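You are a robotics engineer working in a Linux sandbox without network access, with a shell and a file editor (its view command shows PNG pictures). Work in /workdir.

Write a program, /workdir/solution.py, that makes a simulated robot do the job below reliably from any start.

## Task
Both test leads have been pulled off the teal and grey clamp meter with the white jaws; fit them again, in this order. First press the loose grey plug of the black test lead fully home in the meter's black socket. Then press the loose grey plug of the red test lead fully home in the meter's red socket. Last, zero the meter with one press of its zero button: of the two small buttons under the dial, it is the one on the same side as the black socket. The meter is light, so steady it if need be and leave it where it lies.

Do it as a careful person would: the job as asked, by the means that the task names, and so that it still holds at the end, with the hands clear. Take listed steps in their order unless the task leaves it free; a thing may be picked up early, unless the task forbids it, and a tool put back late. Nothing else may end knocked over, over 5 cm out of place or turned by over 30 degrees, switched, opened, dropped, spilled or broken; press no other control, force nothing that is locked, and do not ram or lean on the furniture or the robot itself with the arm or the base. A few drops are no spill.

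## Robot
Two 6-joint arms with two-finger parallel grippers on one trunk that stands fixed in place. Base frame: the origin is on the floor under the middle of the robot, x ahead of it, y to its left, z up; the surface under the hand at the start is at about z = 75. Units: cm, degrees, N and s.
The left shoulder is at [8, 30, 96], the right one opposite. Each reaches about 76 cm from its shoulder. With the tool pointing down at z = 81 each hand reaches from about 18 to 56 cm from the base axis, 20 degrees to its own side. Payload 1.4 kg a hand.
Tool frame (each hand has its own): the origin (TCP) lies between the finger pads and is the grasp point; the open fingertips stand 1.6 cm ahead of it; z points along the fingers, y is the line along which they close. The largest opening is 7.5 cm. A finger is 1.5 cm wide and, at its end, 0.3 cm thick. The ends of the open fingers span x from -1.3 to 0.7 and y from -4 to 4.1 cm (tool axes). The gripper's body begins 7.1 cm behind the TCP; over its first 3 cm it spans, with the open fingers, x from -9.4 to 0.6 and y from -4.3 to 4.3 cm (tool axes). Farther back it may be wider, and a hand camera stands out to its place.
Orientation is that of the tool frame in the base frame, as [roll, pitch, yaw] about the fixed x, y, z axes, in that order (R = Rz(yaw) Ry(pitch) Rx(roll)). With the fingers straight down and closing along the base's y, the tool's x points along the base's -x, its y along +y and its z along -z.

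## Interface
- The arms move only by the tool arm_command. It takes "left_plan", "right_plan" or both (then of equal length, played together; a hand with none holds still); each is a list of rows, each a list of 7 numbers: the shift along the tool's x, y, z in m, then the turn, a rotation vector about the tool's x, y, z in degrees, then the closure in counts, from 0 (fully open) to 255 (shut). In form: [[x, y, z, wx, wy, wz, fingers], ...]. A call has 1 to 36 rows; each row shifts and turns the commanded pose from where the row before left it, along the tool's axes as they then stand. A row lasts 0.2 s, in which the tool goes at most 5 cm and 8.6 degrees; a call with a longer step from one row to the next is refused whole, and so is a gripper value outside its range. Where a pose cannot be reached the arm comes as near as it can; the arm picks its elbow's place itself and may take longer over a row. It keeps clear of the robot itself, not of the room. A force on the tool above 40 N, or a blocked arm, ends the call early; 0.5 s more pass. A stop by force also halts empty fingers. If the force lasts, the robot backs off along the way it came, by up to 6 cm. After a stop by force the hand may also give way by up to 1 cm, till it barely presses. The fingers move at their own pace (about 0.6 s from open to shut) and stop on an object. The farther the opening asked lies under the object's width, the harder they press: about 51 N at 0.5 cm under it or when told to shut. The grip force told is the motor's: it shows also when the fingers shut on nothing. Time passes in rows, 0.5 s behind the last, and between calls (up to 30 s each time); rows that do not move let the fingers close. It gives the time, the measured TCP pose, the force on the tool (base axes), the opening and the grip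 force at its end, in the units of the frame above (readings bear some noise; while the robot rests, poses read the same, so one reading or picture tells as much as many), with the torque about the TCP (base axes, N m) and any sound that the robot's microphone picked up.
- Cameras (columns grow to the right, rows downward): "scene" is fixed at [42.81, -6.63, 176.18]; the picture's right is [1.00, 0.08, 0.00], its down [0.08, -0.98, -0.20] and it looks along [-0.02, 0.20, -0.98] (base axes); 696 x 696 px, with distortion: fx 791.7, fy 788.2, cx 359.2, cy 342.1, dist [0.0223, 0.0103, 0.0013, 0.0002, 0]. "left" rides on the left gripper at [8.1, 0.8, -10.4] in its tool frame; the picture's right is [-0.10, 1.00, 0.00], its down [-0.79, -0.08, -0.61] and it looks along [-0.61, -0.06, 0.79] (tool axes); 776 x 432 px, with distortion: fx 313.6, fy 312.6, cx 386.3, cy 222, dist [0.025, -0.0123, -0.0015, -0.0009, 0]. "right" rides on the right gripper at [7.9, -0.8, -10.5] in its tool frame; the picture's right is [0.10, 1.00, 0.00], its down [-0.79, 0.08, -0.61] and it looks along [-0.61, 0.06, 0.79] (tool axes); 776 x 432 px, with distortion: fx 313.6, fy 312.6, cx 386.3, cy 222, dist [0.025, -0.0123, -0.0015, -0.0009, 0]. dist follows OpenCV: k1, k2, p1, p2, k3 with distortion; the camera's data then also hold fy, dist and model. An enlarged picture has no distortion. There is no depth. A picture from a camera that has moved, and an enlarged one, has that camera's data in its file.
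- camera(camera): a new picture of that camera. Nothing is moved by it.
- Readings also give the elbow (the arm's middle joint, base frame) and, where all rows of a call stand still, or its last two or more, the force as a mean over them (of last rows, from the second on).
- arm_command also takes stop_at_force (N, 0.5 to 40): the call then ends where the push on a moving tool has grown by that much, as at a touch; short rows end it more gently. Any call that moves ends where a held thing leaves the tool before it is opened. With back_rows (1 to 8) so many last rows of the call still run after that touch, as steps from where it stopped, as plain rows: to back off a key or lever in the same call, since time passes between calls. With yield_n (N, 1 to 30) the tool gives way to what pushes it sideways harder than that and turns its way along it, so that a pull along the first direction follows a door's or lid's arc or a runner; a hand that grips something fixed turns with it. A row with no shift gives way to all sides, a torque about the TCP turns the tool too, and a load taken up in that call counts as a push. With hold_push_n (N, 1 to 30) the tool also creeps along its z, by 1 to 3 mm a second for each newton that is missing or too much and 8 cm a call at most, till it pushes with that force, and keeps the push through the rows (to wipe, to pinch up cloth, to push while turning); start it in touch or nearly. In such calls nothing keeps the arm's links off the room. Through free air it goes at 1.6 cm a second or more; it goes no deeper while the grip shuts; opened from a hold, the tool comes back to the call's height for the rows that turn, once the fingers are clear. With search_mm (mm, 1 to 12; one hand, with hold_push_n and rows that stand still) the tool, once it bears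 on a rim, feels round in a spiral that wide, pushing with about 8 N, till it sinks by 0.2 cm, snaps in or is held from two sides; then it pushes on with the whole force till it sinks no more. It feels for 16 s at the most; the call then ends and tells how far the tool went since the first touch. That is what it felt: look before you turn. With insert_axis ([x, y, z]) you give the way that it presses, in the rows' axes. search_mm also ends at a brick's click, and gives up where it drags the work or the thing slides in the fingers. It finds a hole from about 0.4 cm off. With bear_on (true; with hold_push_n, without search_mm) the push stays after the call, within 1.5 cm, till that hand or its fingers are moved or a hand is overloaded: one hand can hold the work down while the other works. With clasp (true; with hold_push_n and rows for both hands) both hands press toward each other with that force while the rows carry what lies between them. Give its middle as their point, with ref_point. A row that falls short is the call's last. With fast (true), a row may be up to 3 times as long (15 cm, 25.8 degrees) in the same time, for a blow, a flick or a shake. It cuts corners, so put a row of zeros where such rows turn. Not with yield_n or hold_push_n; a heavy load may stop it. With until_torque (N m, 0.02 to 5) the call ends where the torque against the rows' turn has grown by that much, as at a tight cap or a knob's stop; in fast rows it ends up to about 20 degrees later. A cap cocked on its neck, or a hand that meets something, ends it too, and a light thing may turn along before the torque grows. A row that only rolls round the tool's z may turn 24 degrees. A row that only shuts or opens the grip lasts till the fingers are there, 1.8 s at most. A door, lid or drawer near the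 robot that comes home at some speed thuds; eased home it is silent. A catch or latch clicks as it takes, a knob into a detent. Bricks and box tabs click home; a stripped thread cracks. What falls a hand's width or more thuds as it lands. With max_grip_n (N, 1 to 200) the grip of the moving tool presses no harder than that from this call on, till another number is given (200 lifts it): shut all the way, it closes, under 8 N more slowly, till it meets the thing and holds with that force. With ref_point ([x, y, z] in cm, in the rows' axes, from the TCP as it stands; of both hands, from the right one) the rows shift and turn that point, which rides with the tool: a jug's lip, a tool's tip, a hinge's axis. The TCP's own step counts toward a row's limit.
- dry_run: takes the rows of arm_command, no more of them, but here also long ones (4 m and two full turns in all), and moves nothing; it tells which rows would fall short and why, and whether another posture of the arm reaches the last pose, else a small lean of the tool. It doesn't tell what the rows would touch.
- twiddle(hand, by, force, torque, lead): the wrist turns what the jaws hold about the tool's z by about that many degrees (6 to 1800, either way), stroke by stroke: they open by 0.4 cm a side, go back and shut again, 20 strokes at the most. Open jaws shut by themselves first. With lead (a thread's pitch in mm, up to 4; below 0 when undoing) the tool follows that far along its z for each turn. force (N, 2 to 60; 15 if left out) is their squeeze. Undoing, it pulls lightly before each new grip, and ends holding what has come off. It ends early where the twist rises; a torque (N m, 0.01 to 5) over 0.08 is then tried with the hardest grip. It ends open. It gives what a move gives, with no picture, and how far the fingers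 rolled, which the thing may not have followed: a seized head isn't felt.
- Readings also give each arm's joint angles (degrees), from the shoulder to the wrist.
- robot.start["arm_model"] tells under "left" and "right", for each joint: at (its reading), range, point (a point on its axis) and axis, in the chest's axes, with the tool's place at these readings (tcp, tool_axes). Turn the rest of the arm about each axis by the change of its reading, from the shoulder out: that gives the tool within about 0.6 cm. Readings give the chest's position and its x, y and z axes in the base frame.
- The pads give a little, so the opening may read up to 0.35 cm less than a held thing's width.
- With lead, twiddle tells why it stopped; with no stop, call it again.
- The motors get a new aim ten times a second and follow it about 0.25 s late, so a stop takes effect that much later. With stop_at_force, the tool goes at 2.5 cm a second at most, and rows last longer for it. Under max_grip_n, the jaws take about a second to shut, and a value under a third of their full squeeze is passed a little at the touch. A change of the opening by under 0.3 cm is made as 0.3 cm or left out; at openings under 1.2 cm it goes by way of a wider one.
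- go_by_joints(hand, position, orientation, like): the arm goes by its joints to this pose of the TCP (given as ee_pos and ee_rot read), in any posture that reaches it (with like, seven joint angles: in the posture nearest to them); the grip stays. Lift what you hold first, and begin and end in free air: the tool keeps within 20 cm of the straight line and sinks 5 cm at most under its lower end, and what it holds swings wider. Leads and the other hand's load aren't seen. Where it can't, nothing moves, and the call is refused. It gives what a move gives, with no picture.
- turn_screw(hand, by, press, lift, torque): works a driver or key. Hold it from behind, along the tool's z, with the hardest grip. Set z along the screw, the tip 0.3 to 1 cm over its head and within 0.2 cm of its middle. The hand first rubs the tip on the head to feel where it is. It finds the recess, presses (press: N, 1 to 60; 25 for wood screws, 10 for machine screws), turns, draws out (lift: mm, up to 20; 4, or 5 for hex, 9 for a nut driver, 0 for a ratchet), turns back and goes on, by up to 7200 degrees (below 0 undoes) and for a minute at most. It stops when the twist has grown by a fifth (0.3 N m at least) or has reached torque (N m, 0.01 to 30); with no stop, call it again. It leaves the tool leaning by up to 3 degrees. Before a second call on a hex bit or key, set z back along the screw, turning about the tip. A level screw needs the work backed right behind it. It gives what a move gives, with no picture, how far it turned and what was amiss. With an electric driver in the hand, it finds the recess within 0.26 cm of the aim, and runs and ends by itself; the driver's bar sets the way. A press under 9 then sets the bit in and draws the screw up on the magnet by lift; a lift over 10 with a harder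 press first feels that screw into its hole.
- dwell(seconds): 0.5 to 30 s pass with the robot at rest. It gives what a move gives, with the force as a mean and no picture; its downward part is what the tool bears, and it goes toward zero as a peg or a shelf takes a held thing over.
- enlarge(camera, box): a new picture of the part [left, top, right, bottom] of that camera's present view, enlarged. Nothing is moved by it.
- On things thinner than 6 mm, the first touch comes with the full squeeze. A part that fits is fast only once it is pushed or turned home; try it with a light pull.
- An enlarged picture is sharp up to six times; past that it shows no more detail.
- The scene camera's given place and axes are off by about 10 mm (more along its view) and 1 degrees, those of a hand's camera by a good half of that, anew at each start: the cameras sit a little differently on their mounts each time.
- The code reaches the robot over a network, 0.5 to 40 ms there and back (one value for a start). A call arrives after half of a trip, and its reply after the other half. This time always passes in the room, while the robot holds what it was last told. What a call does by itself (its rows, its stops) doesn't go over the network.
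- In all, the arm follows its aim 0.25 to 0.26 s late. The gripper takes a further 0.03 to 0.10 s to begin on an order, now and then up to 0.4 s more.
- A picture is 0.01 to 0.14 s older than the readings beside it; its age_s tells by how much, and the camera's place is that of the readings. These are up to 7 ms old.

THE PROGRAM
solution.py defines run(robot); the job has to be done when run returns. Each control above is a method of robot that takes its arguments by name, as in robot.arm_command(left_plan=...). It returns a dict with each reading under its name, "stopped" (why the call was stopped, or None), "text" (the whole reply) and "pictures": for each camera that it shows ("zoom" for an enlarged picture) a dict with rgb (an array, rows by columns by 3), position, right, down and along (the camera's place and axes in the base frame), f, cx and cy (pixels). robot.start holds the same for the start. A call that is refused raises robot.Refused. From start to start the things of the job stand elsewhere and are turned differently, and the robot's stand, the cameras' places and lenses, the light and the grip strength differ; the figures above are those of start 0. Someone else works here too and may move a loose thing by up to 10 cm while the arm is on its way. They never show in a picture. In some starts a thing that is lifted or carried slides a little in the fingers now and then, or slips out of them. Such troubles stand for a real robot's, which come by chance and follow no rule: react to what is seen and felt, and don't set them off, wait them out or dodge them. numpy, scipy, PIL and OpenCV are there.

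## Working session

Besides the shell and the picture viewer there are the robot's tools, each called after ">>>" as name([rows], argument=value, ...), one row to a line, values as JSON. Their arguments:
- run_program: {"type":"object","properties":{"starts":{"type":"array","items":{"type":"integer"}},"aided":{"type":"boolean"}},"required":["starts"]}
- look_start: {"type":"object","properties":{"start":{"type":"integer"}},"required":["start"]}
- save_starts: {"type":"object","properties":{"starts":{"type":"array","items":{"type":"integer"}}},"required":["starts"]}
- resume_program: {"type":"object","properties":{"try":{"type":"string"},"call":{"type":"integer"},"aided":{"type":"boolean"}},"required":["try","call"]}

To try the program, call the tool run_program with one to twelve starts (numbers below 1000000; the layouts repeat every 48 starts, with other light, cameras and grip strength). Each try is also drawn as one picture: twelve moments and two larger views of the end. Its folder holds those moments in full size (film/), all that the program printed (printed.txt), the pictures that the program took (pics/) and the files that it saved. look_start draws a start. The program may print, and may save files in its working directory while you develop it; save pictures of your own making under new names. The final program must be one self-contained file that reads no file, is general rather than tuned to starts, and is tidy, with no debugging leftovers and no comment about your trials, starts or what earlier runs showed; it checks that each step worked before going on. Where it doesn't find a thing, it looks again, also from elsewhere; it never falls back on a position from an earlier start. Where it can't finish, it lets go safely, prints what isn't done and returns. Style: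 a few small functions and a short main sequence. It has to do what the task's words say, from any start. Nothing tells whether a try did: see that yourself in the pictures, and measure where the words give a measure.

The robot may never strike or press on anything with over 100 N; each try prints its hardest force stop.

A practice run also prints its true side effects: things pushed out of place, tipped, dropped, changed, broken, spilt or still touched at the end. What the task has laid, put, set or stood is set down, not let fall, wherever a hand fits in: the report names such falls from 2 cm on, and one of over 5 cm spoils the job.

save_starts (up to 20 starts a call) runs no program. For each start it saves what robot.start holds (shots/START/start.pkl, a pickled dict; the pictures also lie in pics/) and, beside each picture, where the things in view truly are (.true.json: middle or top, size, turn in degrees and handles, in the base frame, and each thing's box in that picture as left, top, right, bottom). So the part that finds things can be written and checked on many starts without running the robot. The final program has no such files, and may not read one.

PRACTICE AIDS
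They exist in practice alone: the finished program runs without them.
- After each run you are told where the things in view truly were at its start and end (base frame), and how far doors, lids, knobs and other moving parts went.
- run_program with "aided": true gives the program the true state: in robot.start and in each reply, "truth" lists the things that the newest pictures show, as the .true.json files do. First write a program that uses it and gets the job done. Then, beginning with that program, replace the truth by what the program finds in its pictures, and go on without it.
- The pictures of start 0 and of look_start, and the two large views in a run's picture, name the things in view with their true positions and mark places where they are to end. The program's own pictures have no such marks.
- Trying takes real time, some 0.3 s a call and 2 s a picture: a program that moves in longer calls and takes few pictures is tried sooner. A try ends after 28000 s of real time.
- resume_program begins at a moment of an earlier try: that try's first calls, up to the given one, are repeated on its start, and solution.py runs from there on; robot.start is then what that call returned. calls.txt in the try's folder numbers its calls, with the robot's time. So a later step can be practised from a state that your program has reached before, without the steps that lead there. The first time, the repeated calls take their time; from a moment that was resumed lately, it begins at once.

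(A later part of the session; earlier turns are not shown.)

```bash
cd /workdir; cat dev/p6_job.py
```

```text
# ---------------------------------------------------------------- looking and reaching

class Bench:
    """The cameras, the arms, and what is known, has been done, is being tried, and has failed;
    `meter` is the meter's pose for the scene camera, `meters` that for each arm, and `home` where it has to stay."""

    def __init__(self, robot):
        self.link = Link(robot)
        self.scene, self.arms = Camera(self.link, "scene"), {side: Arm(self.link, side) for side in SHOULDER}
        self.meter = self.home = self.spots = self.plug = self.lead = self.hindrance = self.detour = None
        self.meters, self.seated, self.zeroed, self.hauls, self.trying, self.failed = {}, {}, False, 0, {}, []

    def failures(self, what):
        return sum(name == what for name, _ in self.failed)

    def doubt(self, what, poses):
        """A cost on poses like those that have failed."""
        return sum(8 * ramp(degrees_between(poses, T), 45, 0) for name, T in self.failed if name == what)

    def seated_parts(self):
        return [apply(seat, part) for colour, seat in self.seated.items() for part in PLUGS[colour].values()]

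    def solids(self, meter):
        return meter_solids(meter) + [solid for colour, seat in self.seated.items() for solid in plug_solids(colour, meter @ seat)]

    def set_drift(self, arm, drift):
        arm.drift = np.clip(drift, -4, 4)
        self.meters[arm.side] = frame(self.meter[:3, 3] + arm.drift, arm.lean @ self.meter[:3, :3])

    def sight_meter(self, arm):
        """Find the meter with the camera of a hand that hovers over it."""
        target = Target(arm, THE_METER, self.meters[arm.side], self.seated_parts())
        self.set_drift(arm, (target.pose - self.meter)[:3, 3])
        self.meters[arm.side], arm.lean = target.pose, turn(np.degrees(np.cross(self.meter[:3, 2], target.pose[:3, 2])))
        return target

    def park(self, arm):
        """Take an arm out of the way, by a detour if it would sweep the other one."""
        rest, other = tool((25, 45 * arm.outward, 94), 35 * arm.outward, 15), self.arms[OTHER[arm.side]]

        def cost(via):
            path = np.vstack([route(arm.side, arm.aim, via), route(arm.side, via, rest)])
            gaps = apart(limb(arm.side, path, arm.gap), limb(other.side, other.pose, other.gap))
            return np.maximum(3.5 - gaps, 0).sum() + (0.2 * norm(via - arm.aim) + shortfall(leeway(arm.side, via), 5)) * (norm(via - arm.aim) > 0)

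        for goal in min(shifted(arm.aim, block((0, -5), np.array([0, 10, 20]) * arm.outward, (0, 8, 16))), key=cost), rest:
            if norm((arm.aim - goal)[:3, 3]) > 3:
                arm.travel(goal)

    def use(self, side):
        self.park(self.arms[OTHER[side]])
        return self.arms[side]

    def rehearse(self, *moves):
        """Whether the robot can take its arms, one after the other, along these paths."""
        paths = {side: [arm.aim] for side, arm in self.arms.items()}
        for arm, path in moves:
            paths[arm.side] += list(path[np.linspace(0, len(path) - 1, min(len(path), 11)).astype(int)])
            paths[OTHER[arm.side]] += paths[OTHER[arm.side]][-1:] * min(len(path), 11)
        left, right = (arm.plan(paths[side][1:]) for side, arm in self.arms.items())
        return "short by" not in self.link.call("dry_run", **left, **right)["text"]

    def on_ray(self, pose, height):
        """The scene camera tells distances poorly, so a pose is moved along its ray to a known height."""
        eye = self.scene.told[:3, 3]
        return frame(eye + (pose[:3, 3] - eye) * (height - eye[2]) / (pose[2, 3] - eye[2]), pose[:3, :3])

    def find(self, thing, covers=()):
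        """Search with the scene camera, then with the camera of each hand."""
        pose = self.scene.hunt(thing, (31, 55), (-24, 0, 24), 12, covers)
        if pose is not None and thing is THE_METER:
            return self.on_ray(pose, thing.height)
        if pose is not None:
            on_meter = clearance(balls(self.on_ray(pose, TABLE + 1.5)[None, :3, 3]), meter_solids(self.meter)[:1]) < -0.3
            return self.on_ray(pose, TABLE + 3.1 * on_meter + pose[2, 3] - underside(thing.name, pose))
        for arm in self.arms.values():
            if pose is None:
                arm.travel(tool((30, 24 * arm.outward, 98), -45 * arm.outward, 5))
                pose = arm.hunt(thing, (24, 40, 56), np.array([-8, 8, 24]) * arm.outward, 8, covers)
                self.park(arm)
        return need(pose, f"the {thing.name} {'' if thing is THE_METER else 'plug '}is not to be seen")

    def survey(self):
        """With the hands clear, find the meter and see which plugs sit in it."""
        for arm in self.arms.values():
            if not arm.calibrated:
                arm.calibrate()
            self.park(arm)
        meter = None if self.meter is None else self.scene.recognise(THE_METER, self.meter, 4.5)
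        self.meter = self.find(THE_METER) if meter is None else self.on_ray(meter, THE_METER.height)
        for arm in self.arms.values():
            self.set_drift(arm, arm.drift)
        if "pop" in self.link.sounds and self.seated:
            for colour in [colour for colour in self.seated if not self.shows_seated(colour)] or list(self.seated)[-1:]:
                del self.seated[colour]
        self.link.sounds = ""

    def note_home(self):
        """Where the meter lies just before anything is touched is where it has to stay."""
        if self.home is None:
            meter = self.scene.recognise(THE_METER, self.meter, 11)
            self.home = self.meter if meter is None else self.on_ray(meter, THE_METER.height)

    def strayed(self):
        meter, home = self.meter, self.meter if self.home is None else self.home
        return meter is not None and bool(norm(apply(meter - home, 9.8 * X)[:2]) > 3.7 or degrees_between(level(meter), level(home)) > 22)

    def shows_seated(self, colour):
        seat = self.meter @ self.seated[colour]
        plug = self.scene.follow(THE_PLUG[colour], seat)
        return plug is not None and norm((self.on_ray(plug, seat[2, 3]) - seat)[:3, 3]) < 0.5

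    def find_plug(self, colour):
        self.plug = plug = self.find(THE_PLUG[colour], [apply(self.meter, part) for part in self.seated_parts()])
        self.spots = bare_spots(self.scene.look(block((22, 62), (-32, 32), (TABLE,)), 0))
        self.lead = read_lead(self.scene.look(plug[None, :3, 3], 24), colour, plug, self.meter)
        self.hindrance = hindrance(self, colour, self.lead)
        self.detour = detour_cost(self, colour, self.lead)
        return plug, self.lead


def check_hold(arm):
    """Make sure that the plug is still in the fingers, and see whether it has shifted there since it was taken."""
    need(arm.gap > 0.25, "the plug has left the fingers")
    model, guess, taken = plug_model(arm.colour, shaded=True), arm.pose @ arm.held, arm.pose @ arm.taken
    view = arm.look(apply(guess, THE_PLUG[arm.colour].corners), 1.0)
    pose, share, count = best_fit(view, model, [guess], REACHES[2:], slack=(0.08, 0.05, 0.08, 0.6, 0.8, 2), prior=taken)
    for least, slip, swing in (0.7, 0.4, 0), (0.5, 0.8, 18):
        if share < least or norm((pose - taken)[:3, 3]) > 0.25 and not swing:
            starts = [*pose @ frame(slip * np.array([X, -X, Z, -Z])), *pose @ frame(R=turn(np.unique(swing * np.array([Y, -Y, Z, -Z]), axis=0)))]
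            other = best_fit(view, model, starts, REACHES[1:], slack=(slip, 0.1, slip, 2, 4 + swing / 3, 5 + swing / 3), prior=taken)
            if other[1] > 0.6 and other[1] * other[2] > 1.15 * share * count:
                pose, share, count = other
                arm.taken = inv(arm.pose) @ pose
    need(share > 0.2, "the plug has turned in the fingers")
    if share > 0.5:
        arm.held = inv(arm.pose) @ pose


class Target:
    """A thing that one hand's camera keeps in sight; riders are parts that go with it and hide some of it."""

    def __init__(self, arm, thing, guess, riders=(), turns=()):
        self.arm, self.thing, self.pose, self.riders, self.keeps_twist = arm, thing, guess, riders, False
        pose = arm.recognise(thing, guess, 6, self.load(), riders, turns)
        if pose is None and thing is THE_METER:
            arm.travel(hover(arm.side, hover(arm.side, arm.aim, 3), 3))
            pose = arm.hunt(thing, guess[0, 3] + np.array([-6, 6]), guess[1, 3] + np.array([-6, 6]), 6, self.load(), riders)
        if pose is None:
            arm.drift = arm.drift / 2
        self.update(pose)

    def load(self):
        return [apply(self.arm.pose @ self.arm.held, part) for part in PLUGS[self.arm.colour].values()] if self.arm.colour else []

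    def update(self, pose):
        need(pose, f"the {'meter' if self.thing is THE_METER else 'plug'} is not where it was")
        self.pose = pose @ frame(R=spin(self.keeps_twist * bearing(pose[:3, :3].T @ self.pose[:3, 0]), Z))

    def follow(self):
        if self.arm.colour:
            check_hold(self.arm)
        self.update(self.arm.follow(self.thing, self.pose, self.load(), self.riders))


def close_in(target, place, way, stages):
    """Bring the tool along way toward place(), both in the target's frame, correcting by sight at each stage's distance to its tolerance;
    gives the spot that the fingertips are then to go to."""
    arm, lag = target.arm, None
    for distance, tolerance in stages:
        for attempt in range(10):
            goal, direction = target.pose @ frame(-distance * way) @ place(), target.pose[:3, :3] @ way
            miss = apply(goal, TIP) - apply(arm.pose, TIP)
            ahead, aside, askew = miss @ direction, norm(np.cross(miss, direction)), degrees_between(goal, arm.pose)
            need(askew < 40, "the target has turned")
            if lag is None or ahead + distance < 0.75 * stages[-1][0] - 0.2 or aside > 0.6 or askew > 4 + attempt / 2:
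                arm.settle(shifted(goal, min(distance - 1.8, 0) * direction), direction)
                lag = (arm.aim - arm.pose)[:3, 3] @ direction
            elif ahead > 0.4 or aside > tolerance * (1 + attempt / 8):
                arm.nudge(miss - min(ahead, 0) * direction)
                need((arm.aim - arm.pose)[:3, 3] @ direction < lag + 1.8, "something is in the hand's way")
            else:
                break
            target.follow()
        else:
            raise Trouble("the hand does not come to its place")
    return apply(goal, TIP) + distance * direction


# ---------------------------------------------------------------- the steps of the job

def reach_for(bench, colour, plug, lead):
    """Bring a hand over the plug, choosing the grasp anew from what its camera shows."""
    sides = [choose_puller(bench, colour, plug, lead)] if lacking(colour, lead) > 0 else list(SHOULDER)
    plugs, targets, arm = {side: shifted(plug, bench.arms[side].drift) for side in sides}, {}, None

    def effort(grasp):
        return grasp.cost + (degrees_between(plugs[grasp.side] @ grasp.tool, arm.pose) / 50 if arm is bench.arms[grasp.side] else 4)

    for _ in range(5):
        grasp = need(min(grasps(bench, colour, plugs, lead), key=effort, default=None), "no hand can take the plug")
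        side, bench.trying = grasp.side, {colour + grasp.side: grasp.tool}
        if arm is bench.arms[side] and degrees_between(plugs[side] @ grasp.tool, arm.pose) < 25:
            return targets[side], grasp
        arm = bench.use(side)
        arm.opening = grasp.opening
        arm.travel(hover(side, plugs[side] @ grasp.tool))
        targets[side] = Target(arm, THE_PLUG[colour], plugs[side], turns=RESTING)
        bench.set_drift(arm, (targets[side].pose - plug)[:3, 3])
        plugs = {name: targets[name].pose if name in targets else frame(pose[:3, 3], targets[side].pose[:3, :3]) for name, pose in plugs.items()}
    raise Trouble("the plug looks different from every side")


def take(target, grasp):
    """Close in on a plug and shut the fingers on it."""
    arm, by_barrel = target.arm, grasp.sequel == "seat"
    arm.opening, target.keeps_twist = grasp.opening, by_barrel
    arm.advance(close_in(target, lambda: grasp.tool, grasp.way, [(2.3, 0.15)]), 0 if by_barrel else 0.2)
    planned = inv(grasp.shut)
    seen = planned @ grasp.tool @ inv(arm.pose) @ target.pose
    arm.grip(0)
    for _ in range(2):
        if by_barrel and arm.gap > 1.08:
            arm.grip(arm.gap + 0.5)
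            arm.grip(0)
    need(0.8 < arm.gap <= 1.08 if by_barrel else 0.3 < arm.gap < 1.6, "the fingers did not shut on the plug alone")
    pitch = spin(turn_of(seen[:3, :3] @ planned[:3, :3].T)[1], Y)
    arm.held = arm.taken = frame(planned[:3, 3] + (seen - planned)[:3, 3] * [1, 0, 1], pitch @ planned[:3, :3])
    arm.colour = target.thing.name


def hold_meter(bench, arm, hold):
    arm.opening, bench.trying["hold"] = 7.5, hold
    arm.travel(hover(arm.side, bench.meters[arm.side] @ hold, HOVER + 1))
    arm.advance(close_in(bench.sight_meter(arm), lambda: hold, -Z, [(3.2, 0.25)]), 0)
    arm.grip(0)
    need(arm.gap > 3, "the fingers did not shut on the meter")


def put_back(bench):
    """Slide the meter back if the stiff leads have dragged it off."""
    bench.hauls += 1
    arm = bench.use(min(SHOULDER, key=lambda side: choose_haul(bench, side)[0]))
    cost, hold, goal = choose_haul(bench, arm.side)
    need(cost < HOPELESS, "no hand can take hold of the meter")
    hold_meter(bench, arm, hold)
    arm.play(steps(arm.aim, shifted(goal, arm.drift) @ inv(shifted(level(bench.meter), arm.drift)) @ arm.aim, 0.7, 2.5))
    arm.release()


def draw_lead(bench, arm, plug, lead):
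    """Draw more of a pinned lead out from under the meter, while the other hand steadies the meter."""
    helper, drift = bench.arms[OTHER[arm.side]], (arm.aim @ arm.held - plug)[:3, 3]
    helper.opening = 7.5

    def clear(hold, wait, shift):
        wait, hold = shifted(wait, drift), bench.meter @ hold
        hold = shifted(hold, 2 * unit((wait - hold)[:3, 3]))
        return bench.rehearse((arm, wait[None]), (helper, route(helper.side, helper.aim, shifted(hold, HOVER * Z))),
                              (helper, hold[None]), (arm, between(wait, shift @ wait, np.linspace(0, 1, 5))))

    cost, hold, wait, shift = choose_pull(bench, arm.side, arm.colour, arm.held, plug, lead, clear)
    need(cost < HOPELESS, "the other hand has no room to steady the meter")
    arm.play(steps(arm.aim, shifted(wait, drift), 1.0, 4))
    hold_meter(bench, helper, hold)
    arm.slide(shift[:3, 3], 0.7)
    arm.slide(-2 * unit(shift[:3, 3]))
    bench.lead = lead._replace(free=lead.free + lacking(arm.colour, lead))
    helper.release()
    bench.park(helper)


def hand_over(bench, giver, lead):
    """Hold the plug up by its tail, and take it by its barrel with the other hand."""
    taker = bench.arms[OTHER[giver.side]]
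    taker.opening = 2.2

    def clear(plug, grasp):
        way_in = route(taker.side, taker.aim, plug @ frame(8 * Z) @ grasp)
        return apart(limb(taker.side, way_in, 2.2), limb(giver.side, plug @ inv(giver.held), 0.7)).min() > 4 and bench.rehearse(
            (giver, route(giver.side, giver.aim, plug @ inv(giver.held))), (taker, way_in), (taker, plug @ frame(np.outer((4, 0, -1), Z)) @ grasp))

    cost, plug, grasp = choose_meeting(bench, giver.side, giver.colour, giver.held, lead, clear)
    need(cost < HOPELESS, "the hands cannot meet")
    bench.trying["meeting"] = plug
    giver.travel(plug @ inv(giver.held), 3.0)
    check_hold(giver)
    plug = giver.pose @ giver.held
    taker.travel(plug @ frame(8 * Z) @ grasp, 2.5)
    target = Target(taker, THE_PLUG[giver.colour], plug, [apply(inv(giver.held), part) for part in finger_parts(giver.gap).values()])
    bench.set_drift(taker, giver.drift + (target.pose - plug)[:3, 3])
    take(target, Grasp(0, taker.side, 2.2, grasp, grasp, -Z, "seat"))
    giver.way, taker.way = giver.pose[:3, 2], None
    giver.release()
    bench.park(giver)
    return taker


def carry(bench, arm, lead, straight):
    """Bring the held plug over its socket, choosing its turn anew from what the camera shows, and a slight slant if that helps
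    the arm to reach; gives the meter in sight and the seat."""
    meter, slants = None, np.array([0, -4, 4, -8, 8])
    for _ in range(5):
        check_hold(arm)
        costs, seats = seat_costs(bench, arm.side, arm.colour, arm.held @ frame(R=spin(slants, Y)), lead, straight)
        seats = seats @ frame(R=spin(-slants, Y))[:, None]
        turning = degrees_between(meter.pose @ seats, arm.pose @ arm.held) if meter else 0
        cost, seat = cheapest(costs + 0.9 * abs(slants)[:, None] + np.minimum(turning / 8, 12), seats)
        need(cost < HOPELESS, "the socket is out of reach with this grasp")
        over = hover(arm.side, bench.meters[arm.side] @ seat @ inv(arm.held), 4.5)
        if meter and degrees_between(over, arm.pose) < 25 and norm((over - arm.pose)[:3, 3]) < 5.5:
            return meter, seat
        arm.travel(over, 3.0)
        meter = bench.sight_meter(arm)
    raise Trouble("the meter does not stay in its place")


def push_in(meter, seat):
    """Line the plug up with its socket and push, a few times over. The camera tells poorly how near the plug is,
    so it is pushed if it shows in line with the socket; one that misses comes to rest on the face, which tells the camera's error."""
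    arm, error = meter.arm, 0.09
    sight = unit((seat @ inv(arm.held) @ arm.mount @ arm.lens - seat)[:3, 3])
    for _ in range(4):
        place = shifted(seat, error * sight)
        arm.advance(close_in(meter, lambda: place @ inv(arm.held), -Z, [(1.8, 0.4), (0.65, 0.12)]), 0.5)
        for force, tolerance in (17, 0.27), (22, 0.16), (26, 0.16):
            meter.follow()
            base = (inv(meter.pose) @ arm.pose @ arm.held)[:3, 3]
            if norm(np.cross(base - seat[:3, 3] - 0.12 * Z, sight)) > tolerance:
                break
            arm.press(arm.held[:3, 3], force)
        error = np.clip(base[2] / sight[2], -0.5, 0.5) if base[2] < 0.2 else 0.1 - error
        arm.slide(2 * Z, 0.5)


def insert(bench, meter, seat):
    """True once the held plug has snapped home."""
    arm = meter.arm
    if arm.until("snap", lambda: push_in(meter, seat)):
        bench.seated[arm.colour] = level(seat)
        arm.release()
        return True
    bench.failed.append((arm.colour + " seat", seat))
    arm.rise(HOVER * Z)
    return False


def fit_plug(bench, colour):
    plug, lead = bench.find_plug(colour)
    target, grasp = reach_for(bench, colour, plug, lead)
    bench.note_home()
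    take(target, grasp)
    arm, lift = target.arm, first_lift(target.pose, lead)
    straight = heading_of(arm.pose)[None] + lead.ease
    arm.rise(lift)
    check_hold(arm)
    if lacking(colour, lead) > 0:
        draw_lead(bench, arm, frame(plug[:3, 3] + lift, (arm.pose @ arm.held)[:3, :3]), lead)
    else:
        arm.rise(1.4 * lift + inland(bench, plug[:3, 3] + 2.4 * lift) * X)
    need(grasp.sequel != "lay down", "the plug has to be put down and taken anew")
    if grasp.sequel == "hand over":
        arm, straight = hand_over(bench, arm, lead), None
    start = arm.aim
    need(any(insert(bench, *carry(bench, arm, lead, straight)) for _ in range(2)), "the plug does not snap home")
    arm.withdraw(start)


def zero_meter(bench):
    arm, meter = bench.use(min(SHOULDER, key=lambda side: choose_press(bench, side)[0])), None
    arm.opening = 0
    for _ in range(3):
        cost, press = choose_press(bench, arm.side)
        need(cost < HOPELESS, "the zero button is out of reach")
        bench.trying["press"] = press
        if meter is None or degrees_between(meter.pose @ press, arm.pose) > 20:
            arm.travel(hover(arm.side, bench.meters[arm.side] @ press))
            meter = bench.sight_meter(arm)
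    bench.zeroed = arm.until("click", lambda: arm.tap(close_in(meter, lambda: press, -Z, [(3.5, 0.5), (1.0, 0.2)])))
    arm.flinch()
    need(bench.zeroed, "the zero button does not click")


def lay_down(bench, arm):
    """Stand the held plug on the bench, lowering it until it is borne."""
    rest, height = choose_rest(bench, arm), min(7, bench.lead.free / 3)
    bench.failed.append((arm.colour + " rest", rest))
    arm.rise(max(0.5, rest[2, 3] + height - arm.pose[2, 3]) * Z)
    arm.travel(shifted(rest, height * Z), 3.0)
    arm.settle(rest, -Z)
    for _ in range(8):
        height = arm.pose[2, 3]
        arm.nudge(-0.6 * Z)
        if height - arm.pose[2, 3] < 0.25:
            return


def let_go(bench):
    """Leave both hands empty and clear of the work."""
    for arm in sorted(bench.arms.values(), key=lambda arm: arm.colour is not None):
        for step in (lambda: arm.colour and arm.gap > 0.25 and lay_down(bench, arm), arm.release, lambda: arm.opening < 7.5 and arm.grip(7.5), lambda: bench.park(arm)):
            for _ in range(3):
                try:
                    step()
                    break
                except Trouble as trouble:
                    print(f"While letting go, {trouble}.")


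def still_to_do(bench):
    """What is left to do, in order: each step's name and its function."""
    steps_left = [("slide the meter back", put_back)] * bench.strayed()
    steps_left += [(f"fit the {colour} plug", partial(fit_plug, colour=colour)) for colour in PLUGS if colour not in bench.seated]
    return steps_left + [("zero the meter", zero_meter)] * (not bench.zeroed)


def run(robot):
    bench = Bench(robot)
    for _ in range(18):
        try:
            bench.survey()
            todo = [step for _, step in still_to_do(bench) if step is not put_back or bench.hauls < 5]
            if not todo:
                break
            todo[0](bench)
        except Trouble as trouble:
            print(f"Starting this step again: {trouble}.")
            bench.failed += bench.trying.items()
        bench.trying = {}
        let_go(bench)
    if still_to_do(bench):
        print("Not done: " + ", ".join(name for name, _ in still_to_do(bench)) + ".")
```

```bash
cd /workdir; cat dev/hook.py dev/s.sh dev/build.sh dev/lim.sh dev/ed.py dev/show.py dev/t53.py; ls runs | tail -30
```

```text
# ================= development hook
import pickle as _pickle, time as _time, traceback as _tb
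np.set_printoptions(precision=2, suppress=True, linewidth=200)
_LOG=[]; _TXT=[]; _S={'t':0,'n':0,'view':None}; _LIMIT=globals().get('_LIMIT',620)
class _Late(Exception): pass
def _say(*a): _TXT.append(f"{_S['n']:3d} {_S['t']:5.1f} "+' '.join(str(x) for x in a))
def print(*a): _say('PRINT',*a)
def _pp(T): return f"{T[:3,3]} z{T[:3,2]} h{bearing(T[:3,0]):.0f}"
def _tl(T): return f"h{heading_of(T):.0f} t{np.degrees(np.arcsin(-T[2,0])):.0f} r{np.degrees(np.arcsin(T[2,1])):.0f}"
class _Robot:
    def __init__(s,r): s.r=r; s.start=r.start; s.Refused=r.Refused
    def __getattr__(s,name):
        def call(**k):
            if _S['t']>_LIMIT: raise _Late()
            rep=getattr(s.r,name)(**k); _S['n']+=1; _S['t']=rep.get('time_s',_S['t']); _S['reply']=rep
            if rep.get('stopped'): _say('STOPPED',rep['stopped'])
            if rep.get('heard'): _say('HEARD',rep['heard'])
            if name=='arm_command':
                odd=[l for l in rep['text'].split('\n') if l.strip() and 'joints allow' not in l and 'stops so far' not in l and not l.startswith(('left_','right_','time_s','chest','heard','It is shown','pictures'))]
                if odd: _say('  text',' / '.join(odd)[:260])
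            return rep
        return call
def _wrap(owner,name,after,before=None):
    f=owner[name] if isinstance(owner,dict) else getattr(owner,name)
    def g(*a,**k):
        if before: before(*a,**k)
        r=f(*a,**k)
        if after: after(r,*a,**k)
        return r
    if isinstance(owner,dict): owner[name]=g
    else: setattr(owner,name,g)
def _look(v,cam,*a):
    p=dict(_S['reply']['pictures']['zoom']); p['rgb']=cv2.imencode('.jpg',p['rgb'],[1,93])[1]
    v.log=dict(tag='view',riders=v.riders,n=_S['n'],cam=cam.name,pic=p,cast=cam.cast,fix=cam.fix,hidden=v.hidden,pose=getattr(cam,'pose',None),gap=getattr(cam,'gap',None),fits=[]); _LOG.append(v.log)
def _kind(model):
    return 'meter' if model is meter_model else next((c for c in PLUGS if any(cell.cell_contents is PLUGS[c] for cell in model.__closure__)),'finger')
def _best(r,view,model,guesses,*a,**k):
    view.log['hidden']=view.hidden; view.log['fits'].append((_kind(model),r[0],float(r[1]),float(r[2]),guesses[0]))
    _say(' fit',view.log['cam'],_kind(model),_pp(r[0]),f'{r[1]:.2f} {r[2]:.0f} moved',r[0][:3,3]-guesses[0][:3,3],f'{degrees_between(r[0],guesses[0]):.0f}')
def _play(r,arm,poses,**k):
    _say('  move',arm.side[0],len(poses),arm.pose[:3,3],_tl(arm.pose),'lag',arm.aim[:3,3]-arm.pose[:3,3],'F',np.array(arm.reply[arm.side+'_force']),'gap',arm.gap,f'lee{leeway(arm.side,arm.aim):.0f}')
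    _LOG.append(dict(tag='move',n=_S['n'],side=arm.side,aim=arm.aim,pose=arm.pose))
_G=globals()
_wrap(Camera,'look',_look); _wrap(_G,'best_fit',_best); _wrap(Arm,'play',_play)
_wrap(Arm,'calibrate',lambda r,arm:_say('MOUNT',arm.side,arm.mount[:3,3]))
_wrap(Arm,'press',lambda r,arm,p,f:_say('PRESS',f))
_wrap(Arm,'tap',None,lambda *a:_say('TAP'))
_wrap(Target,'follow',lambda r,t:t.arm.colour and t.thing is THE_METER and _say('  base',(inv(t.pose)@t.arm.pose@t.arm.held)[:3,3]-SOCKETS[t.arm.colour]))
_wrap(Arm,'nudge',None,lambda arm,shift,*a:_say(' nudge',shift))
_wrap(Arm,'settle',None,lambda arm,goal,way:_say(' settle',apply(goal,TIP)-apply(arm.pose,TIP),f'{degrees_between(goal,arm.pose):.1f}'))
_wrap(Bench,'rehearse',lambda r,*a:_say('REHEARSE',r,_S['reply']['text'][:170]))
_wrap(Bench,'survey',lambda r,b:_say('SURVEY',_pp(b.meter),list(b.seated),b.zeroed))
_wrap(Bench,'find_plug',lambda r,b,c:_say('PLUG',c,_pp(r[0]),'anchor',r[1].anchor[:2],f'free {r[1].free:.0f} ease {r[1].ease:.0f} lacks {lacking(c,r[1]):.0f} spots {len(b.spots)}'+' CROSSED'*bool(r[1].crossed)))
_wrap(_G,'reach_for',lambda r,*a:_say('GRASP',r[1].side,r[1].sequel,_pp(r[0].pose),f'cost {r[1].cost:.1f} flip {int(r[1].tool[0,0]>0)}',_tl(r[0].pose@r[1].tool),f'right {degrees_between(r[1].tool,r[1].shut):.0f}'))
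_wrap(_G,'take',lambda r,t,*a:_say('TAKEN',t.arm.gap))
_wrap(_G,'carry',lambda r,*a:_say('CARRY yaw',round(bearing(r[1][:3,0])),f'sl{angle(r[1][:3,2],Z):.0f}',_tl(r[0].arm.pose)))
def _ins(r,bench,meter,seat): _say('INSERT',r)
_wrap(_G,'insert',_ins)
for _n in ('draw_lead','hand_over','lay_down','zero_meter','put_back'): _wrap(_G,_n,lambda r,*a,_n=_n:_say('DONE',_n),lambda *a,_n=_n:_say('BEGIN',_n))
_run=run
def run(robot):
    try: _run(_Robot(robot)); _say('END')
    except _Late: _say('LATE')
    except Exception: _say('CRASH',_tb.format_exc())
    finally:
        _pickle.dump(_LOG,open('log.pkl','wb')); open('log.txt','w').write('\n'.join(_TXT)+'\n')
# summary of a run's log
for d in "$@"; do echo "== $d"; grep -E '^ *[0-9]+ +[0-9.]+ [A-Z]|  text|File|Error' runs/$d/log.txt | grep -v -E 'MOUNT|text stops so far|text stopped in|HEARD snap|REHEARSE True|DONE|BEGIN zero|TAP' | sed -E 's/  */ /g; s/z\[[^]]*\] (h-?[0-9]+ )(\[.*)?/\1/; s/anchor \[[^]]*\] //; s/free inf //; s/lacks -inf //; s/spots [0-9]+//; s/Starting this step again/AGAIN/; s/^ ?([0-9]+) [0-9.]+ /\1 /' | awk '{if($2=="PRESS"||$2=="TAKEN"||$2=="INSERT"||$2=="HEARD"||$2=="CARRY"||$2=="END"||$2=="BEGIN"){printf " | %s",$0}else printf "\n%s",$0}END{print ""}' | cut -c1-${W:-260} | head -${N:-40}; done
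cd /workdir; cat dev/p[1-6]_*.py > /tmp/final.py; if [ "$1" = final ]; then cp /tmp/final.py solution.py; else cat /tmp/final.py dev/hook.py $1 > solution.py; fi; python3 -c "exec(open('solution.py').read())" && wc -l solution.py
# build with a sim-time limit
cd /workdir; sh dev/build.sh >/dev/null; sed -i "s/globals().get('_LIMIT',[0-9]*)/$1/" solution.py; grep -c "_LIMIT=$1" solution.py
def sub(f,a,b):
    f='/workdir/dev/'+[n for n in __import__('os').listdir('/workdir/dev') if n.startswith(f) and n.endswith('.py')][0]
    s=open(f).read(); assert s.count(a)==1,(f,s.count(a),a); open(f,'w').write(s.replace(a,b))
def cut(f,a,b,new=''):
    f='/workdir/dev/'+[n for n in __import__('os').listdir('/workdir/dev') if n.startswith(f) and n.endswith('.py')][0]
    s=open(f).read(); i=s.index(a); j=s.index(b,i) if b else len(s); open(f,'w').write(s[:i]+new+s[j:]); return s[i:j]
exec(open('/workdir/dev/dbg.py').read())
def getview(l):
    p=dict(l['pic']); p['rgb']=cv2.imdecode(p['rgb'],1)
    v=View(p,l['cast'],l['fix']); v.hidden=list(l['hidden']); v.riders=l.get('riders',[]); v.raw=p['rgb']
    return v
def logof(run): return pickle.load(open(glob.glob(f'/workdir/runs/{run}/log.pkl')[0],'rb'))
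def views(run): return {l['n']:l for l in logof(run) if l['tag']=='view'}
def picture(l,marks=True):
    v=getview(l); im=np.ascontiguousarray(v.raw[...,::-1])
    if marks:
        for kind,pose,*_ in l['fits']:
            draw(v,pose,meter_model if kind=='meter' else finger_model(l['gap']) if kind=='finger' else plug_model(kind,True),im)
        for h in v.hidden: cv2.polylines(im,[np.round(h).astype(np.int32)],True,(255,200,0),1)
    return im
if __name__=='__main__' and len(sys.argv)>1:
    raw='-r' in sys.argv; args=[a for a in sys.argv[1:] if a!='-r']; ims=[]; labs=[]
    for a in args:
        if not a.isdigit(): run=a; V=views(a); continue
        n=min(V,key=lambda k:abs(k-int(a))); ims.append(picture(V[n],not raw)); labs.append(f'{run} {n}')
    c=2 if len(ims)<=4 else 3
    sheet(ims,c,776 if c==2 else 600,'a',labs)
exec(open('dev/show.py').read().split("if __name__")[0])
V=views('031_start93'); v=getview(V[75]); uv=v.project(np.array([33.5,-3.4,75.])).astype(int)
im=v.raw[...,::-1]; crop=lambda a:cv2.resize(np.ascontiguousarray(a[max(uv[1]-110,0):uv[1]+110,max(uv[0]-110,0):uv[0]+110]),(660,660),interpolation=cv2.INTER_CUBIC)
c=colours(v.rgb); pl=(np.dstack([c['grey'],c['wood'],c['black']])*255).astype(np.uint8)
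cv2.imwrite('viz/a.png',np.hstack([crop(im),crop(pl)]))
for turns in (RESTING,HANGING):
    f=sorted(THE_PLUG['black'].search(v,np.array([31,0,75.]),turns[::2],12.5),key=lambda p:-p[0])
    for s,p in f[:3]: print(round(s,2),p[:3,3],p[:3,2],bearing(p[:3,0]))
    for n in (74,77,78):
        s,p=max(THE_PLUG['black'].search(getview(V[n]),block((31,55),(-24,0,24),(75,))[n-74],turns[::2],12.5),key=lambda p:p[0]); print(n,round(s,2),p[:3,3])
028_start34
028_start35
029_start2
029_start26
029_start3
029_start9
030_start36
030_start37
030_start38
030_start39
030_start40
030_start41
030_start42
030_start43
030_start44
030_start45
030_start46
030_start47
031_start58
031_start60
031_start71
031_start74
031_start75
031_start76
031_start77
031_start80
031_start84
031_start87
031_start90
031_start93
```

```bash
cd /workdir; for s in 58 76 84 90 93; do echo $s clicks $(grep -c 'HEARD.*click' runs/031_start$s/log.txt); done; W=250 N=70 sh dev/s.sh 031_start90 031_start84 031_start76 031_start58 | grep -v -E 'REHEARSE|SURVEY'; cat dev/dbg.py | head -40
```

```text
58 clicks 0
76 clicks 1
84 clicks 1
90 clicks 1
93 clicks 0
== 031_start90

24 PLUG black [37.14 7.25 75.04] h140 ease 68 
26 GRASP right seat [36.43 7.33 75.19] h138 cost 1.4 flip 1 h-42 t27 r7 right 0 | 33 TAKEN 1.01 | 40 CARRY yaw 120 sl0 h29 t24 r1 | 53 PRESS 17 | 58 INSERT True
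72 PLUG red [ 34.33 -10.06 75.52] h120 ease 45 
74 GRASP right hand over [ 33.08 -10.81 75.74] h117 cost 38.4 flip 0 h117 t6 r-0 right 0 | 80 TAKEN 0.59 | 83 BEGIN hand_over | 96 TAKEN 0.98 | 104 CARRY yaw -168 sl0 h-78 t42 r-1 | 139 HEARD pop | 139 PRESS 17 | 161 PRESS 17 | 166 INSERT True
185 PLUG black [52.79 -6.36 75.29] h-148 ease -53 
187 PRINT AGAIN: the plug is not where it was.
201 PLUG black [52.67 -6.27 75.63] h-156 ease -45 
207 GRASP left hand over [50.43 -6.85 80.25] h-157 cost 37.2 flip 1 h23 t42 r-10 right 0 | 215 TAKEN 0.5 | 218 BEGIN hand_over | 229 TAKEN 0.98 | 237 CARRY yaw 108 sl8 h20 t18 r2 | 250 PRESS 17 | 284 PRESS 17 | 303 PRESS 17 | 307 INSERT False | 311 C
387 PRINT AGAIN: the plug does not snap home. | 388 BEGIN lay_down
411 PLUG black [34.63 -5.78 75.23] h156 ease -12 
413 GRASP right seat [33.58 -6.57 75.38] h153 cost 49.9 flip 0 h156 t2 r-5 right 28 | 419 TAKEN 1.01 | 426 CARRY yaw -18 sl0 h76 t25 r1 | 439 PRESS 17 | 442 PRESS 22 | 447 INSERT True
== 031_start84

22 PLUG black [42.91 -5.77 75.18] h-4 ease -130 
24 GRASP left seat [41.75 -5.55 75.87] h-4 cost 12.5 flip 0 h-8 t29 r17 right 10 | 32 TAKEN 0.98 | 39 CARRY yaw 174 sl0 h-95 t46 r-0 | 61 PRESS 17 | 64 PRESS 22 | 69 INSERT True
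83 PLUG red [33.79 -9.69 75.06] h144 ease 32 
85 GRASP right seat [ 33.2 -11.11 75.34] h146 cost 17.1 flip 1 h-34 t30 r-2 right 10 | 93 TAKEN 0.98
100 PRINT AGAIN: the socket is out of reach with this grasp. | 100 BEGIN lay_down
125 PLUG red [ 33.51 -14.03 75.24] h169 ease 15  CROSSED
129 GRASP right lay down [ 32.04 -14.64 75.5 ] h171 cost 69.6 flip 1 h-9 t-5 r0 right 0 | 137 TAKEN 0.54
140 PRINT AGAIN: the plug has to be put down and taken anew. | 140 BEGIN lay_down
163 PLUG red [ 37.33 -14.35 75.14] h-179 ease 3 
165 GRASP right seat [ 35.98 -15.35 74.2 ] h-178 cost 24.0 flip 1 h3 t24 r-8 right 20 | 169 TAKEN 0.98 | 176 CARRY yaw -174 sl8 h88 t29 r6
181 text right hand out of reach, approached as far as the arm can: row 5 (row 5: joint 4 at its end (1 is at the shoulder); short by 1.3 cm and 1.0 degrees)
184 PRINT AGAIN: the meter is not where it was. | 184 BEGIN lay_down
185 STOPPED stopped in row 5 (right hand): the arm was blocked; the commanded pose is now the measured one
185 PRINT While letting go, the right arm has stopped in row 5 (right hand): the arm was blocked; the commanded pose is now the measured one. | 185 BEGIN lay_down
186 STOPPED stopped in row 1 (right hand): the arm was blocked; the commanded pose is now the measured one
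186 PRINT While letting go, the right arm has stopped in row 1 (right hand): the arm was blocked; the commanded pose is now the measured one. | 186 BEGIN lay_down
187 STOPPED stopped in row 1 (right hand): the arm was blocked; the commanded pose is now the measured one
187 PRINT While letting go, the right arm has stopped in row 1 (right hand): the arm was blocked; the commanded pose is now the measured one.
201 PLUG red [ 31.82 -21.96 75.23] h133 ease 56 
203 GRASP right hand over [ 30.76 -22.33 75.93] h136 cost 41.4 flip 0 h136 t2 r-0 right 0 | 212 TAKEN 0.54 | 215 BEGIN hand_over
215 PRINT AGAIN: the hands cannot meet. | 216 BEGIN lay_down
240 PLUG red [ 34.7 -20.21 75.1 ] h161 ease 29 
242 PRINT AGAIN: the plug is not where it was.
254 PLUG red [ 34.7 -20.21 75.1 ] h161 ease 29 
256 PRINT AGAIN: the plug is not where it was.
268 PLUG red [ 34.7 -20.21 75.1 ] h161 ease 29 
270 PRINT AGAIN: the plug is not where it was.
282 PLUG red [ 34.7 -20.21 75.1 ] h161 ease 29  CROSSED
284 PRINT AGAIN: the plug is not where it was.
296 PLUG red [ 34.7 -20.21 75.1 ] h161 ease 29  CROSSED
298 GRASP left seat [ 33.38 -19.98 76.17] h161 cost 48.3 flip 1 h-19 t36 r1 right 10 | 308 TAKEN 0.94 | 315 CARRY yaw 12 sl4 h-93 t34 r-0 | 358 PRESS 17 | 363 INSERT True
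== 031_start76

28 PLUG black [ 26.18 -10.75 75.22] h-176 free 7 ease 2 lacks 25 
32 GRASP right seat [ 27.14 -11.33 75.79] h-178 cost 20.5 flip 0 h166 t10 r25 right 0 | 39 TAKEN 0.98 | 41 BEGIN draw_lead | 62 CARRY yaw 144 sl0 h-42 t39 r-4 | 90 PRESS 17 | 93 PRESS 22 | 96 PRESS 26 | 113 PRESS 17 | 116 PRESS 22 | 119 PRESS 26 | 13
253 PRINT AGAIN: the plug does not snap home. | 253 BEGIN lay_down
281 PLUG black [40.16 -7.5 75.23] h-46 ease -39 
283 GRASP left seat [41.52 -9.63 76.52] h-45 cost 8.3 flip 0 h-33 t14 r-30 right 0 | 295 TAKEN 0.97 | 302 CARRY yaw 84 sl0 h-104 t39 r6 | 318 PRESS 17 | 323 INSERT True
336 PLUG red [ 32.39 -18.67 75.03] h55 free 17 ease -121 lacks 1 
338 GRASP right seat [ 33.03 -18.91 75.09] h52 cost 9.7 flip 0 h52 t13 r0 right 0 | 344 TAKEN 0.98 | 346 BEGIN draw_lead
370 PRINT AGAIN: the hand does not come to its place. | 373 BEGIN lay_down
424 PLUG red [ 36.03 -19.62 75.03] h40 free 17 ease -98 lacks -0 
426 GRASP right seat [ 36.84 -19.82 74.89] h37 cost 16.2 flip 0 h37 t25 r2 right 0 | 432 TAKEN 0.98 | 439 CARRY yaw 168 sl0 h-17 t31 r-1 | 449 PRESS 17 | 454 INSERT True
== 031_start58

22 PLUG black [44.31 22.56 75.03] h148 ease 28 
24 GRASP left lay down [44.21 20.08 74.8 ] h147 cost 53.0 flip 1 h-33 t13 r-2 right 0 | 31 TAKEN 0.97
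34 PRINT AGAIN: the plug has to be put down and taken anew. | 35 BEGIN lay_down
57 PLUG black [36.36 14.97 75.5 ] h140 ease 57 
59 GRASP right hand over [37.1 13.86 76.81] h143 cost 39.1 flip 0 h145 t2 r-10 right 0 | 65 TAKEN 0.56 | 68 BEGIN hand_over | 77 TAKEN 0.99 | 85 CARRY yaw 138 sl0 h-42 t46 r1 | 98 PRESS 17 | 103 INSERT True
117 PLUG red [37.83 5.25 75.05] h97 ease 104  CROSSED
119 GRASP left seat [38.11 2.87 74.62] h97 cost 44.1 flip 1 h-84 t48 r-4 right 0 | 127 TAKEN 0.97 | 134 CARRY yaw -42 sl8 h-43 t44 r-0 | 149 PRESS 17 | 152 PRESS 22 | 169 PRESS 17 | 172 PRESS 22
175 STOPPED stopped in row 20 (left hand): the arm was blocked; the commanded pose is now the measured one
175 PRINT AGAIN: the left arm has stopped in row 20 (left hand): the arm was blocked; the commanded pose is now the measured one. | 175 BEGIN lay_down
199 PLUG red [36.49 -1.31 75.53] h154 ease 29 
204 GRASP right hand over [36.96 -3.13 75.96] h156 cost 36.7 flip 1 h-24 t17 r0 right 0 | 212 TAKEN 0.51
214 PRINT AGAIN: the plug has turned in the fingers. | 215 BEGIN lay_down
237 PLUG red [41.8 -8.77 75.08] h152 ease 36 
239 GRASP left seat [ 42.29 -10.9 74.87] h152 cost 34.6 flip 1 h-29 t42 r3 right 10 | 246 TAKEN 0.97 | 253 CARRY yaw -48 sl8 h-50 t44 r-1
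264 PRINT AGAIN: the meter is not where it was. | 264 BEGIN lay_down
288 PLUG red [36.92 -3.24 75.07] h81 ease 123 
290 GRASP left seat [37.25 -5.56 74.85] h81 cost 56.5 flip 1 h-99 t47 r1 right 10 | 298 TAKEN 0.97
346 PRINT AGAIN: the meter does not stay in its place. | 346 BEGIN lay_down
368 PLUG red [41.3 -7.77 75.13] h172 ease 19 
370 GRASP left seat [41.72 -9.9 74.99] h172 cost 42.3 flip 1 h-8 t41 r-8 right 28 | 383 TAKEN 0.97 | 390 CARRY yaw 0 sl0 h-15 t43 r1
395 PRINT AGAIN: the plug has turned in the fingers. | 395 BEGIN lay_down
418 PLUG red [35.89 5.17 75.52] h-178 ease 37 
420 GRASP right hand over [36.05 3.32 76.27] h-176 cost 43.9 flip 1 h4 t9 r0 right 0 | 426 TAKEN 0.57 | 429 BEGIN hand_over | 442 TAKEN 0.97 | 449 CARRY yaw 138 sl0 h-41 t38 r-1 | 462 PRESS 17
462 LATE
import pickle,json,time,sys,glob
for n in ('p1_geom','p2_shapes','p3_vision','p4_arm','p5_plan','sheet'): exec(open(f'/workdir/dev/{n}.py').read())
np.set_printoptions(precision=2, suppress=True, linewidth=170)
def load(p):
    j=json.load(open(p+'.json')); j={k:(np.array(v) if isinstance(v,list) else v) for k,v in j.items()}; j['rgb']=cv2.imread(p+'.png')[...,::-1].copy(); return j
def undist(p):
    K=np.array([[p['f'],0,p['cx']],[0,p['fy'],p['cy']],[0,0,1]]); K2=K.copy(); K2[1,1]=p['f']
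    q=dict(p); q['rgb']=cv2.undistort(p['rgb'],K,np.array(p['dist']),None,K2); return q
def pose_of(r,hand): return frame(r[hand+'_ee_pos'],Rotation.from_euler('xyz',r[hand+'_ee_rot'],degrees=True).as_matrix())
def draw(view,pose,model,im=None,reach=3):
    if im is None: im=np.ascontiguousarray(np.clip(view.rgb[...,::-1]*165,0,255).astype(np.uint8))
    f=match(view,pose,model,reach)
    if f is None: return im
    P,N,E,W=f; uv=view.project(apply(pose,P)); m=abs(((uv-E)*N).sum(1))
    for p,w,e in zip(uv,W,m): cv2.circle(im,(int(p[0]*16),int(p[1]*16)),18,(0,255,0) if w>.5 and e<1.3 else (0,0,255),-1,cv2.LINE_AA,4)
    return im

def bundle(items,params,free,make,model_of,install,reaches=(5,4,3,2.5,2.5),dof=6,prior=None,sig=None):
    """items: [view,pose,key]; make(params,key)->parts; install(params) sets globals"""
    from scipy.sparse import lil_matrix
    p0=dict(params)
    for reach in reaches:
        install(params); D=[]
        for v,pose,key in items:
            TRACE.clear(); f=match(v,pose,model_of(key),reach); D.append((f,list(TRACE)))
        def res(x,raw=False):
            p=dict(params); p.update(zip(free,x[:len(free)])); out=[]; cache={}
            for i,((v,pose,key),(f,tr)) in enumerate(zip(items,D)):
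                if key not in cache: cache[key]=make(p,key)
                parts=cache[key]; s=np.zeros(6); s[:dof]=x[len(free)+dof*i:len(free)+dof*i+dof]
                P=np.vstack([parts[n][a]*(1-w)+parts[n][b]*w for n,a,b,w in tr])
                m=((v.project(apply(pose@frame(s[:3],turn(s[3:]*10)),P))-f[2])*f[1]).sum(1)
                out.append(m[f[3]>.5] if raw else np.sqrt(f[3]*np.log1p((m/max(reach/4,.5))**2))*np.sign(m))
            if not raw: out.append([(p[k]-p0[k])/(sig or {}).get(k,0.3) for k in free])
            return np.concatenate(out)
        x0=np.r_[[params[k] for k in free],np.zeros(dof*len(items))]
        r=least_squares(res,x0,method='lm',max_nfev=15*len(x0))
        x=r.x; e=res(x,True); params.update(zip(free,map(float,x[:len(free)])))
        for i,it in enumerate(items):
            s=np.zeros(6); s[:dof]=x[len(free)+dof*i:len(free)+dof*i+dof]; it[1]=it[1]@frame(s[:3],turn(s[3:]*10))
```

```bash
cd /workdir; awk '$1>=96 && $1<=170' runs/031_start90/log.txt | grep -E 'base|HEARD|PRESS|CARRY|INSERT|meter' | cut -c1-170 | head -60; python3 dev/show.py 031_start90 -r 104 120 135 141
```

```text
103 154.6  fit left meter [53.89 -5.76 78.31] z[-0.03 -0.02  1.  ] h92 0.89 294 moved [ 0.63 -0.    1.11] 3
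104 154.6 CARRY yaw -168 sl0 h-78 t42 r-1
107 159.0  fit left meter [53.92 -5.73 78.51] z[-0.04 -0.01  1.  ] h93 0.94 390 moved [0.02 0.04 0.2 ] 1
107 159.0   base [-0.06  0.07  1.94]
110 160.6  fit left meter [53.88 -5.79 78.46] z[-0.04 -0.01  1.  ] h93 0.93 426 moved [-0.04 -0.06 -0.05] 0
110 160.6   base [-0.07 -0.11  1.33]
113 162.1  fit left meter [53.94 -6.   78.46] z[-0.04 -0.02  1.  ] h93 0.75 282 moved [ 0.06 -0.21 -0.01] 0
113 162.1   base [0.37 0.02 0.49]
116 165.1  fit left meter [53.98 -5.89 78.49] z[-0.04 -0.01  1.  ] h93 0.84 339 moved [0.04 0.1  0.03] 0
116 165.1   base [0.25 0.17 1.75]
119 166.6  fit left meter [53.92 -5.96 78.47] z[-0.04 -0.02  1.  ] h93 0.81 358 moved [-0.06 -0.07 -0.02] 0
119 166.6   base [ 0.07 -0.1   1.05]
122 168.7  fit left meter [53.88 -6.04 78.44] z[-0.04 -0.02  1.  ] h93 0.79 396 moved [-0.04 -0.08 -0.03] 0
122 168.7   base [-0.1  -0.41  0.48]
126 174.0  fit left meter [54.02 -5.96 78.52] z[-0.04 -0.01  1.  ] h93 0.88 309 moved [0.14 0.07 0.08] 1
126 174.0   base [-0.09  0.14  3.05]
129 175.7  fit left meter [53.99 -5.99 78.51] z[-0.04 -0.01  1.  ] h93 0.90 353 moved [-0.03 -0.03 -0.01] 0
129 175.7   base [-0.01 -0.05  2.33]
132 177.4  fit left meter [53.93 -6.1  78.47] z[-0.04 -0.02  1.  ] h93 0.83 370 moved [-0.06 -0.1  -0.05] 0
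132 177.4   base [ 0.1  -0.17  0.9 ]
135 178.9  fit left meter [53.91 -6.1  78.47] z[-0.04 -0.02  1.  ] h93 0.81 367 moved [-0.02 -0.01 -0.  ] 0
135 178.9   base [-0.04  0.02  0.73]
138 181.0  fit left meter [53.92 -6.16 78.41] z[-0.04 -0.02  1.  ] h93 0.79 391 moved [ 0.   -0.06 -0.06] 0
138 181.0   base [-0.13 -0.16  0.47]
139 188.7 HEARD pop
139 188.7 PRESS 17
141 188.7  fit left meter [54.13 -6.07 78.49] z[-0.04 -0.02  1.  ] h93 0.78 394 moved [0.21 0.09 0.08] 1
141 188.7   base [-0.33  0.77  0.17]
145 193.2  fit left meter [54.25 -5.88 78.57] z[-0.04 -0.01  1.  ] h93 0.94 323 moved [0.13 0.19 0.08] 1
145 193.2   base [ 0.21 -0.07  3.15]
148 194.8  fit left meter [54.22 -5.9  78.55] z[-0.04 -0.01  1.  ] h93 0.91 346 moved [-0.04 -0.02 -0.02] 0
148 194.8   base [ 0.55 -0.14  2.2 ]
151 196.5  fit left meter [54.16 -5.96 78.48] z[-0.04 -0.01  1.  ] h93 0.89 342 moved [-0.06 -0.06 -0.08] 0
151 196.5   base [ 0.49 -0.21  1.72]
154 197.9  fit left meter [54.11 -6.09 78.5 ] z[-0.04 -0.01  1.  ] h93 0.81 289 moved [-0.05 -0.12  0.02] 0
154 197.9   base [ 0.62 -0.02  0.89]
157 199.3  fit left meter [54.11 -6.09 78.47] z[-0.04 -0.01  1.  ] h93 0.81 292 moved [ 0.    0.   -0.03] 0
157 199.3   base [0.5  0.06 0.9 ]
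160 201.1  fit left meter [54.26 -6.11 78.46] z[-0.04 -0.02  1.  ] h94 0.83 301 moved [ 0.14 -0.03 -0.01] 1
160 201.1   base [0.34 0.02 0.48]
161 209.2 HEARD snap
161 209.2 PRESS 17
163 209.2  fit left meter [54.14 -6.11 78.52] z[-0.04 -0.02  1.  ] h94 0.84 291 moved [-0.11  0.    0.06] 0
163 209.2   base [0.45 0.02 0.28]
166 213.9 INSERT True
```

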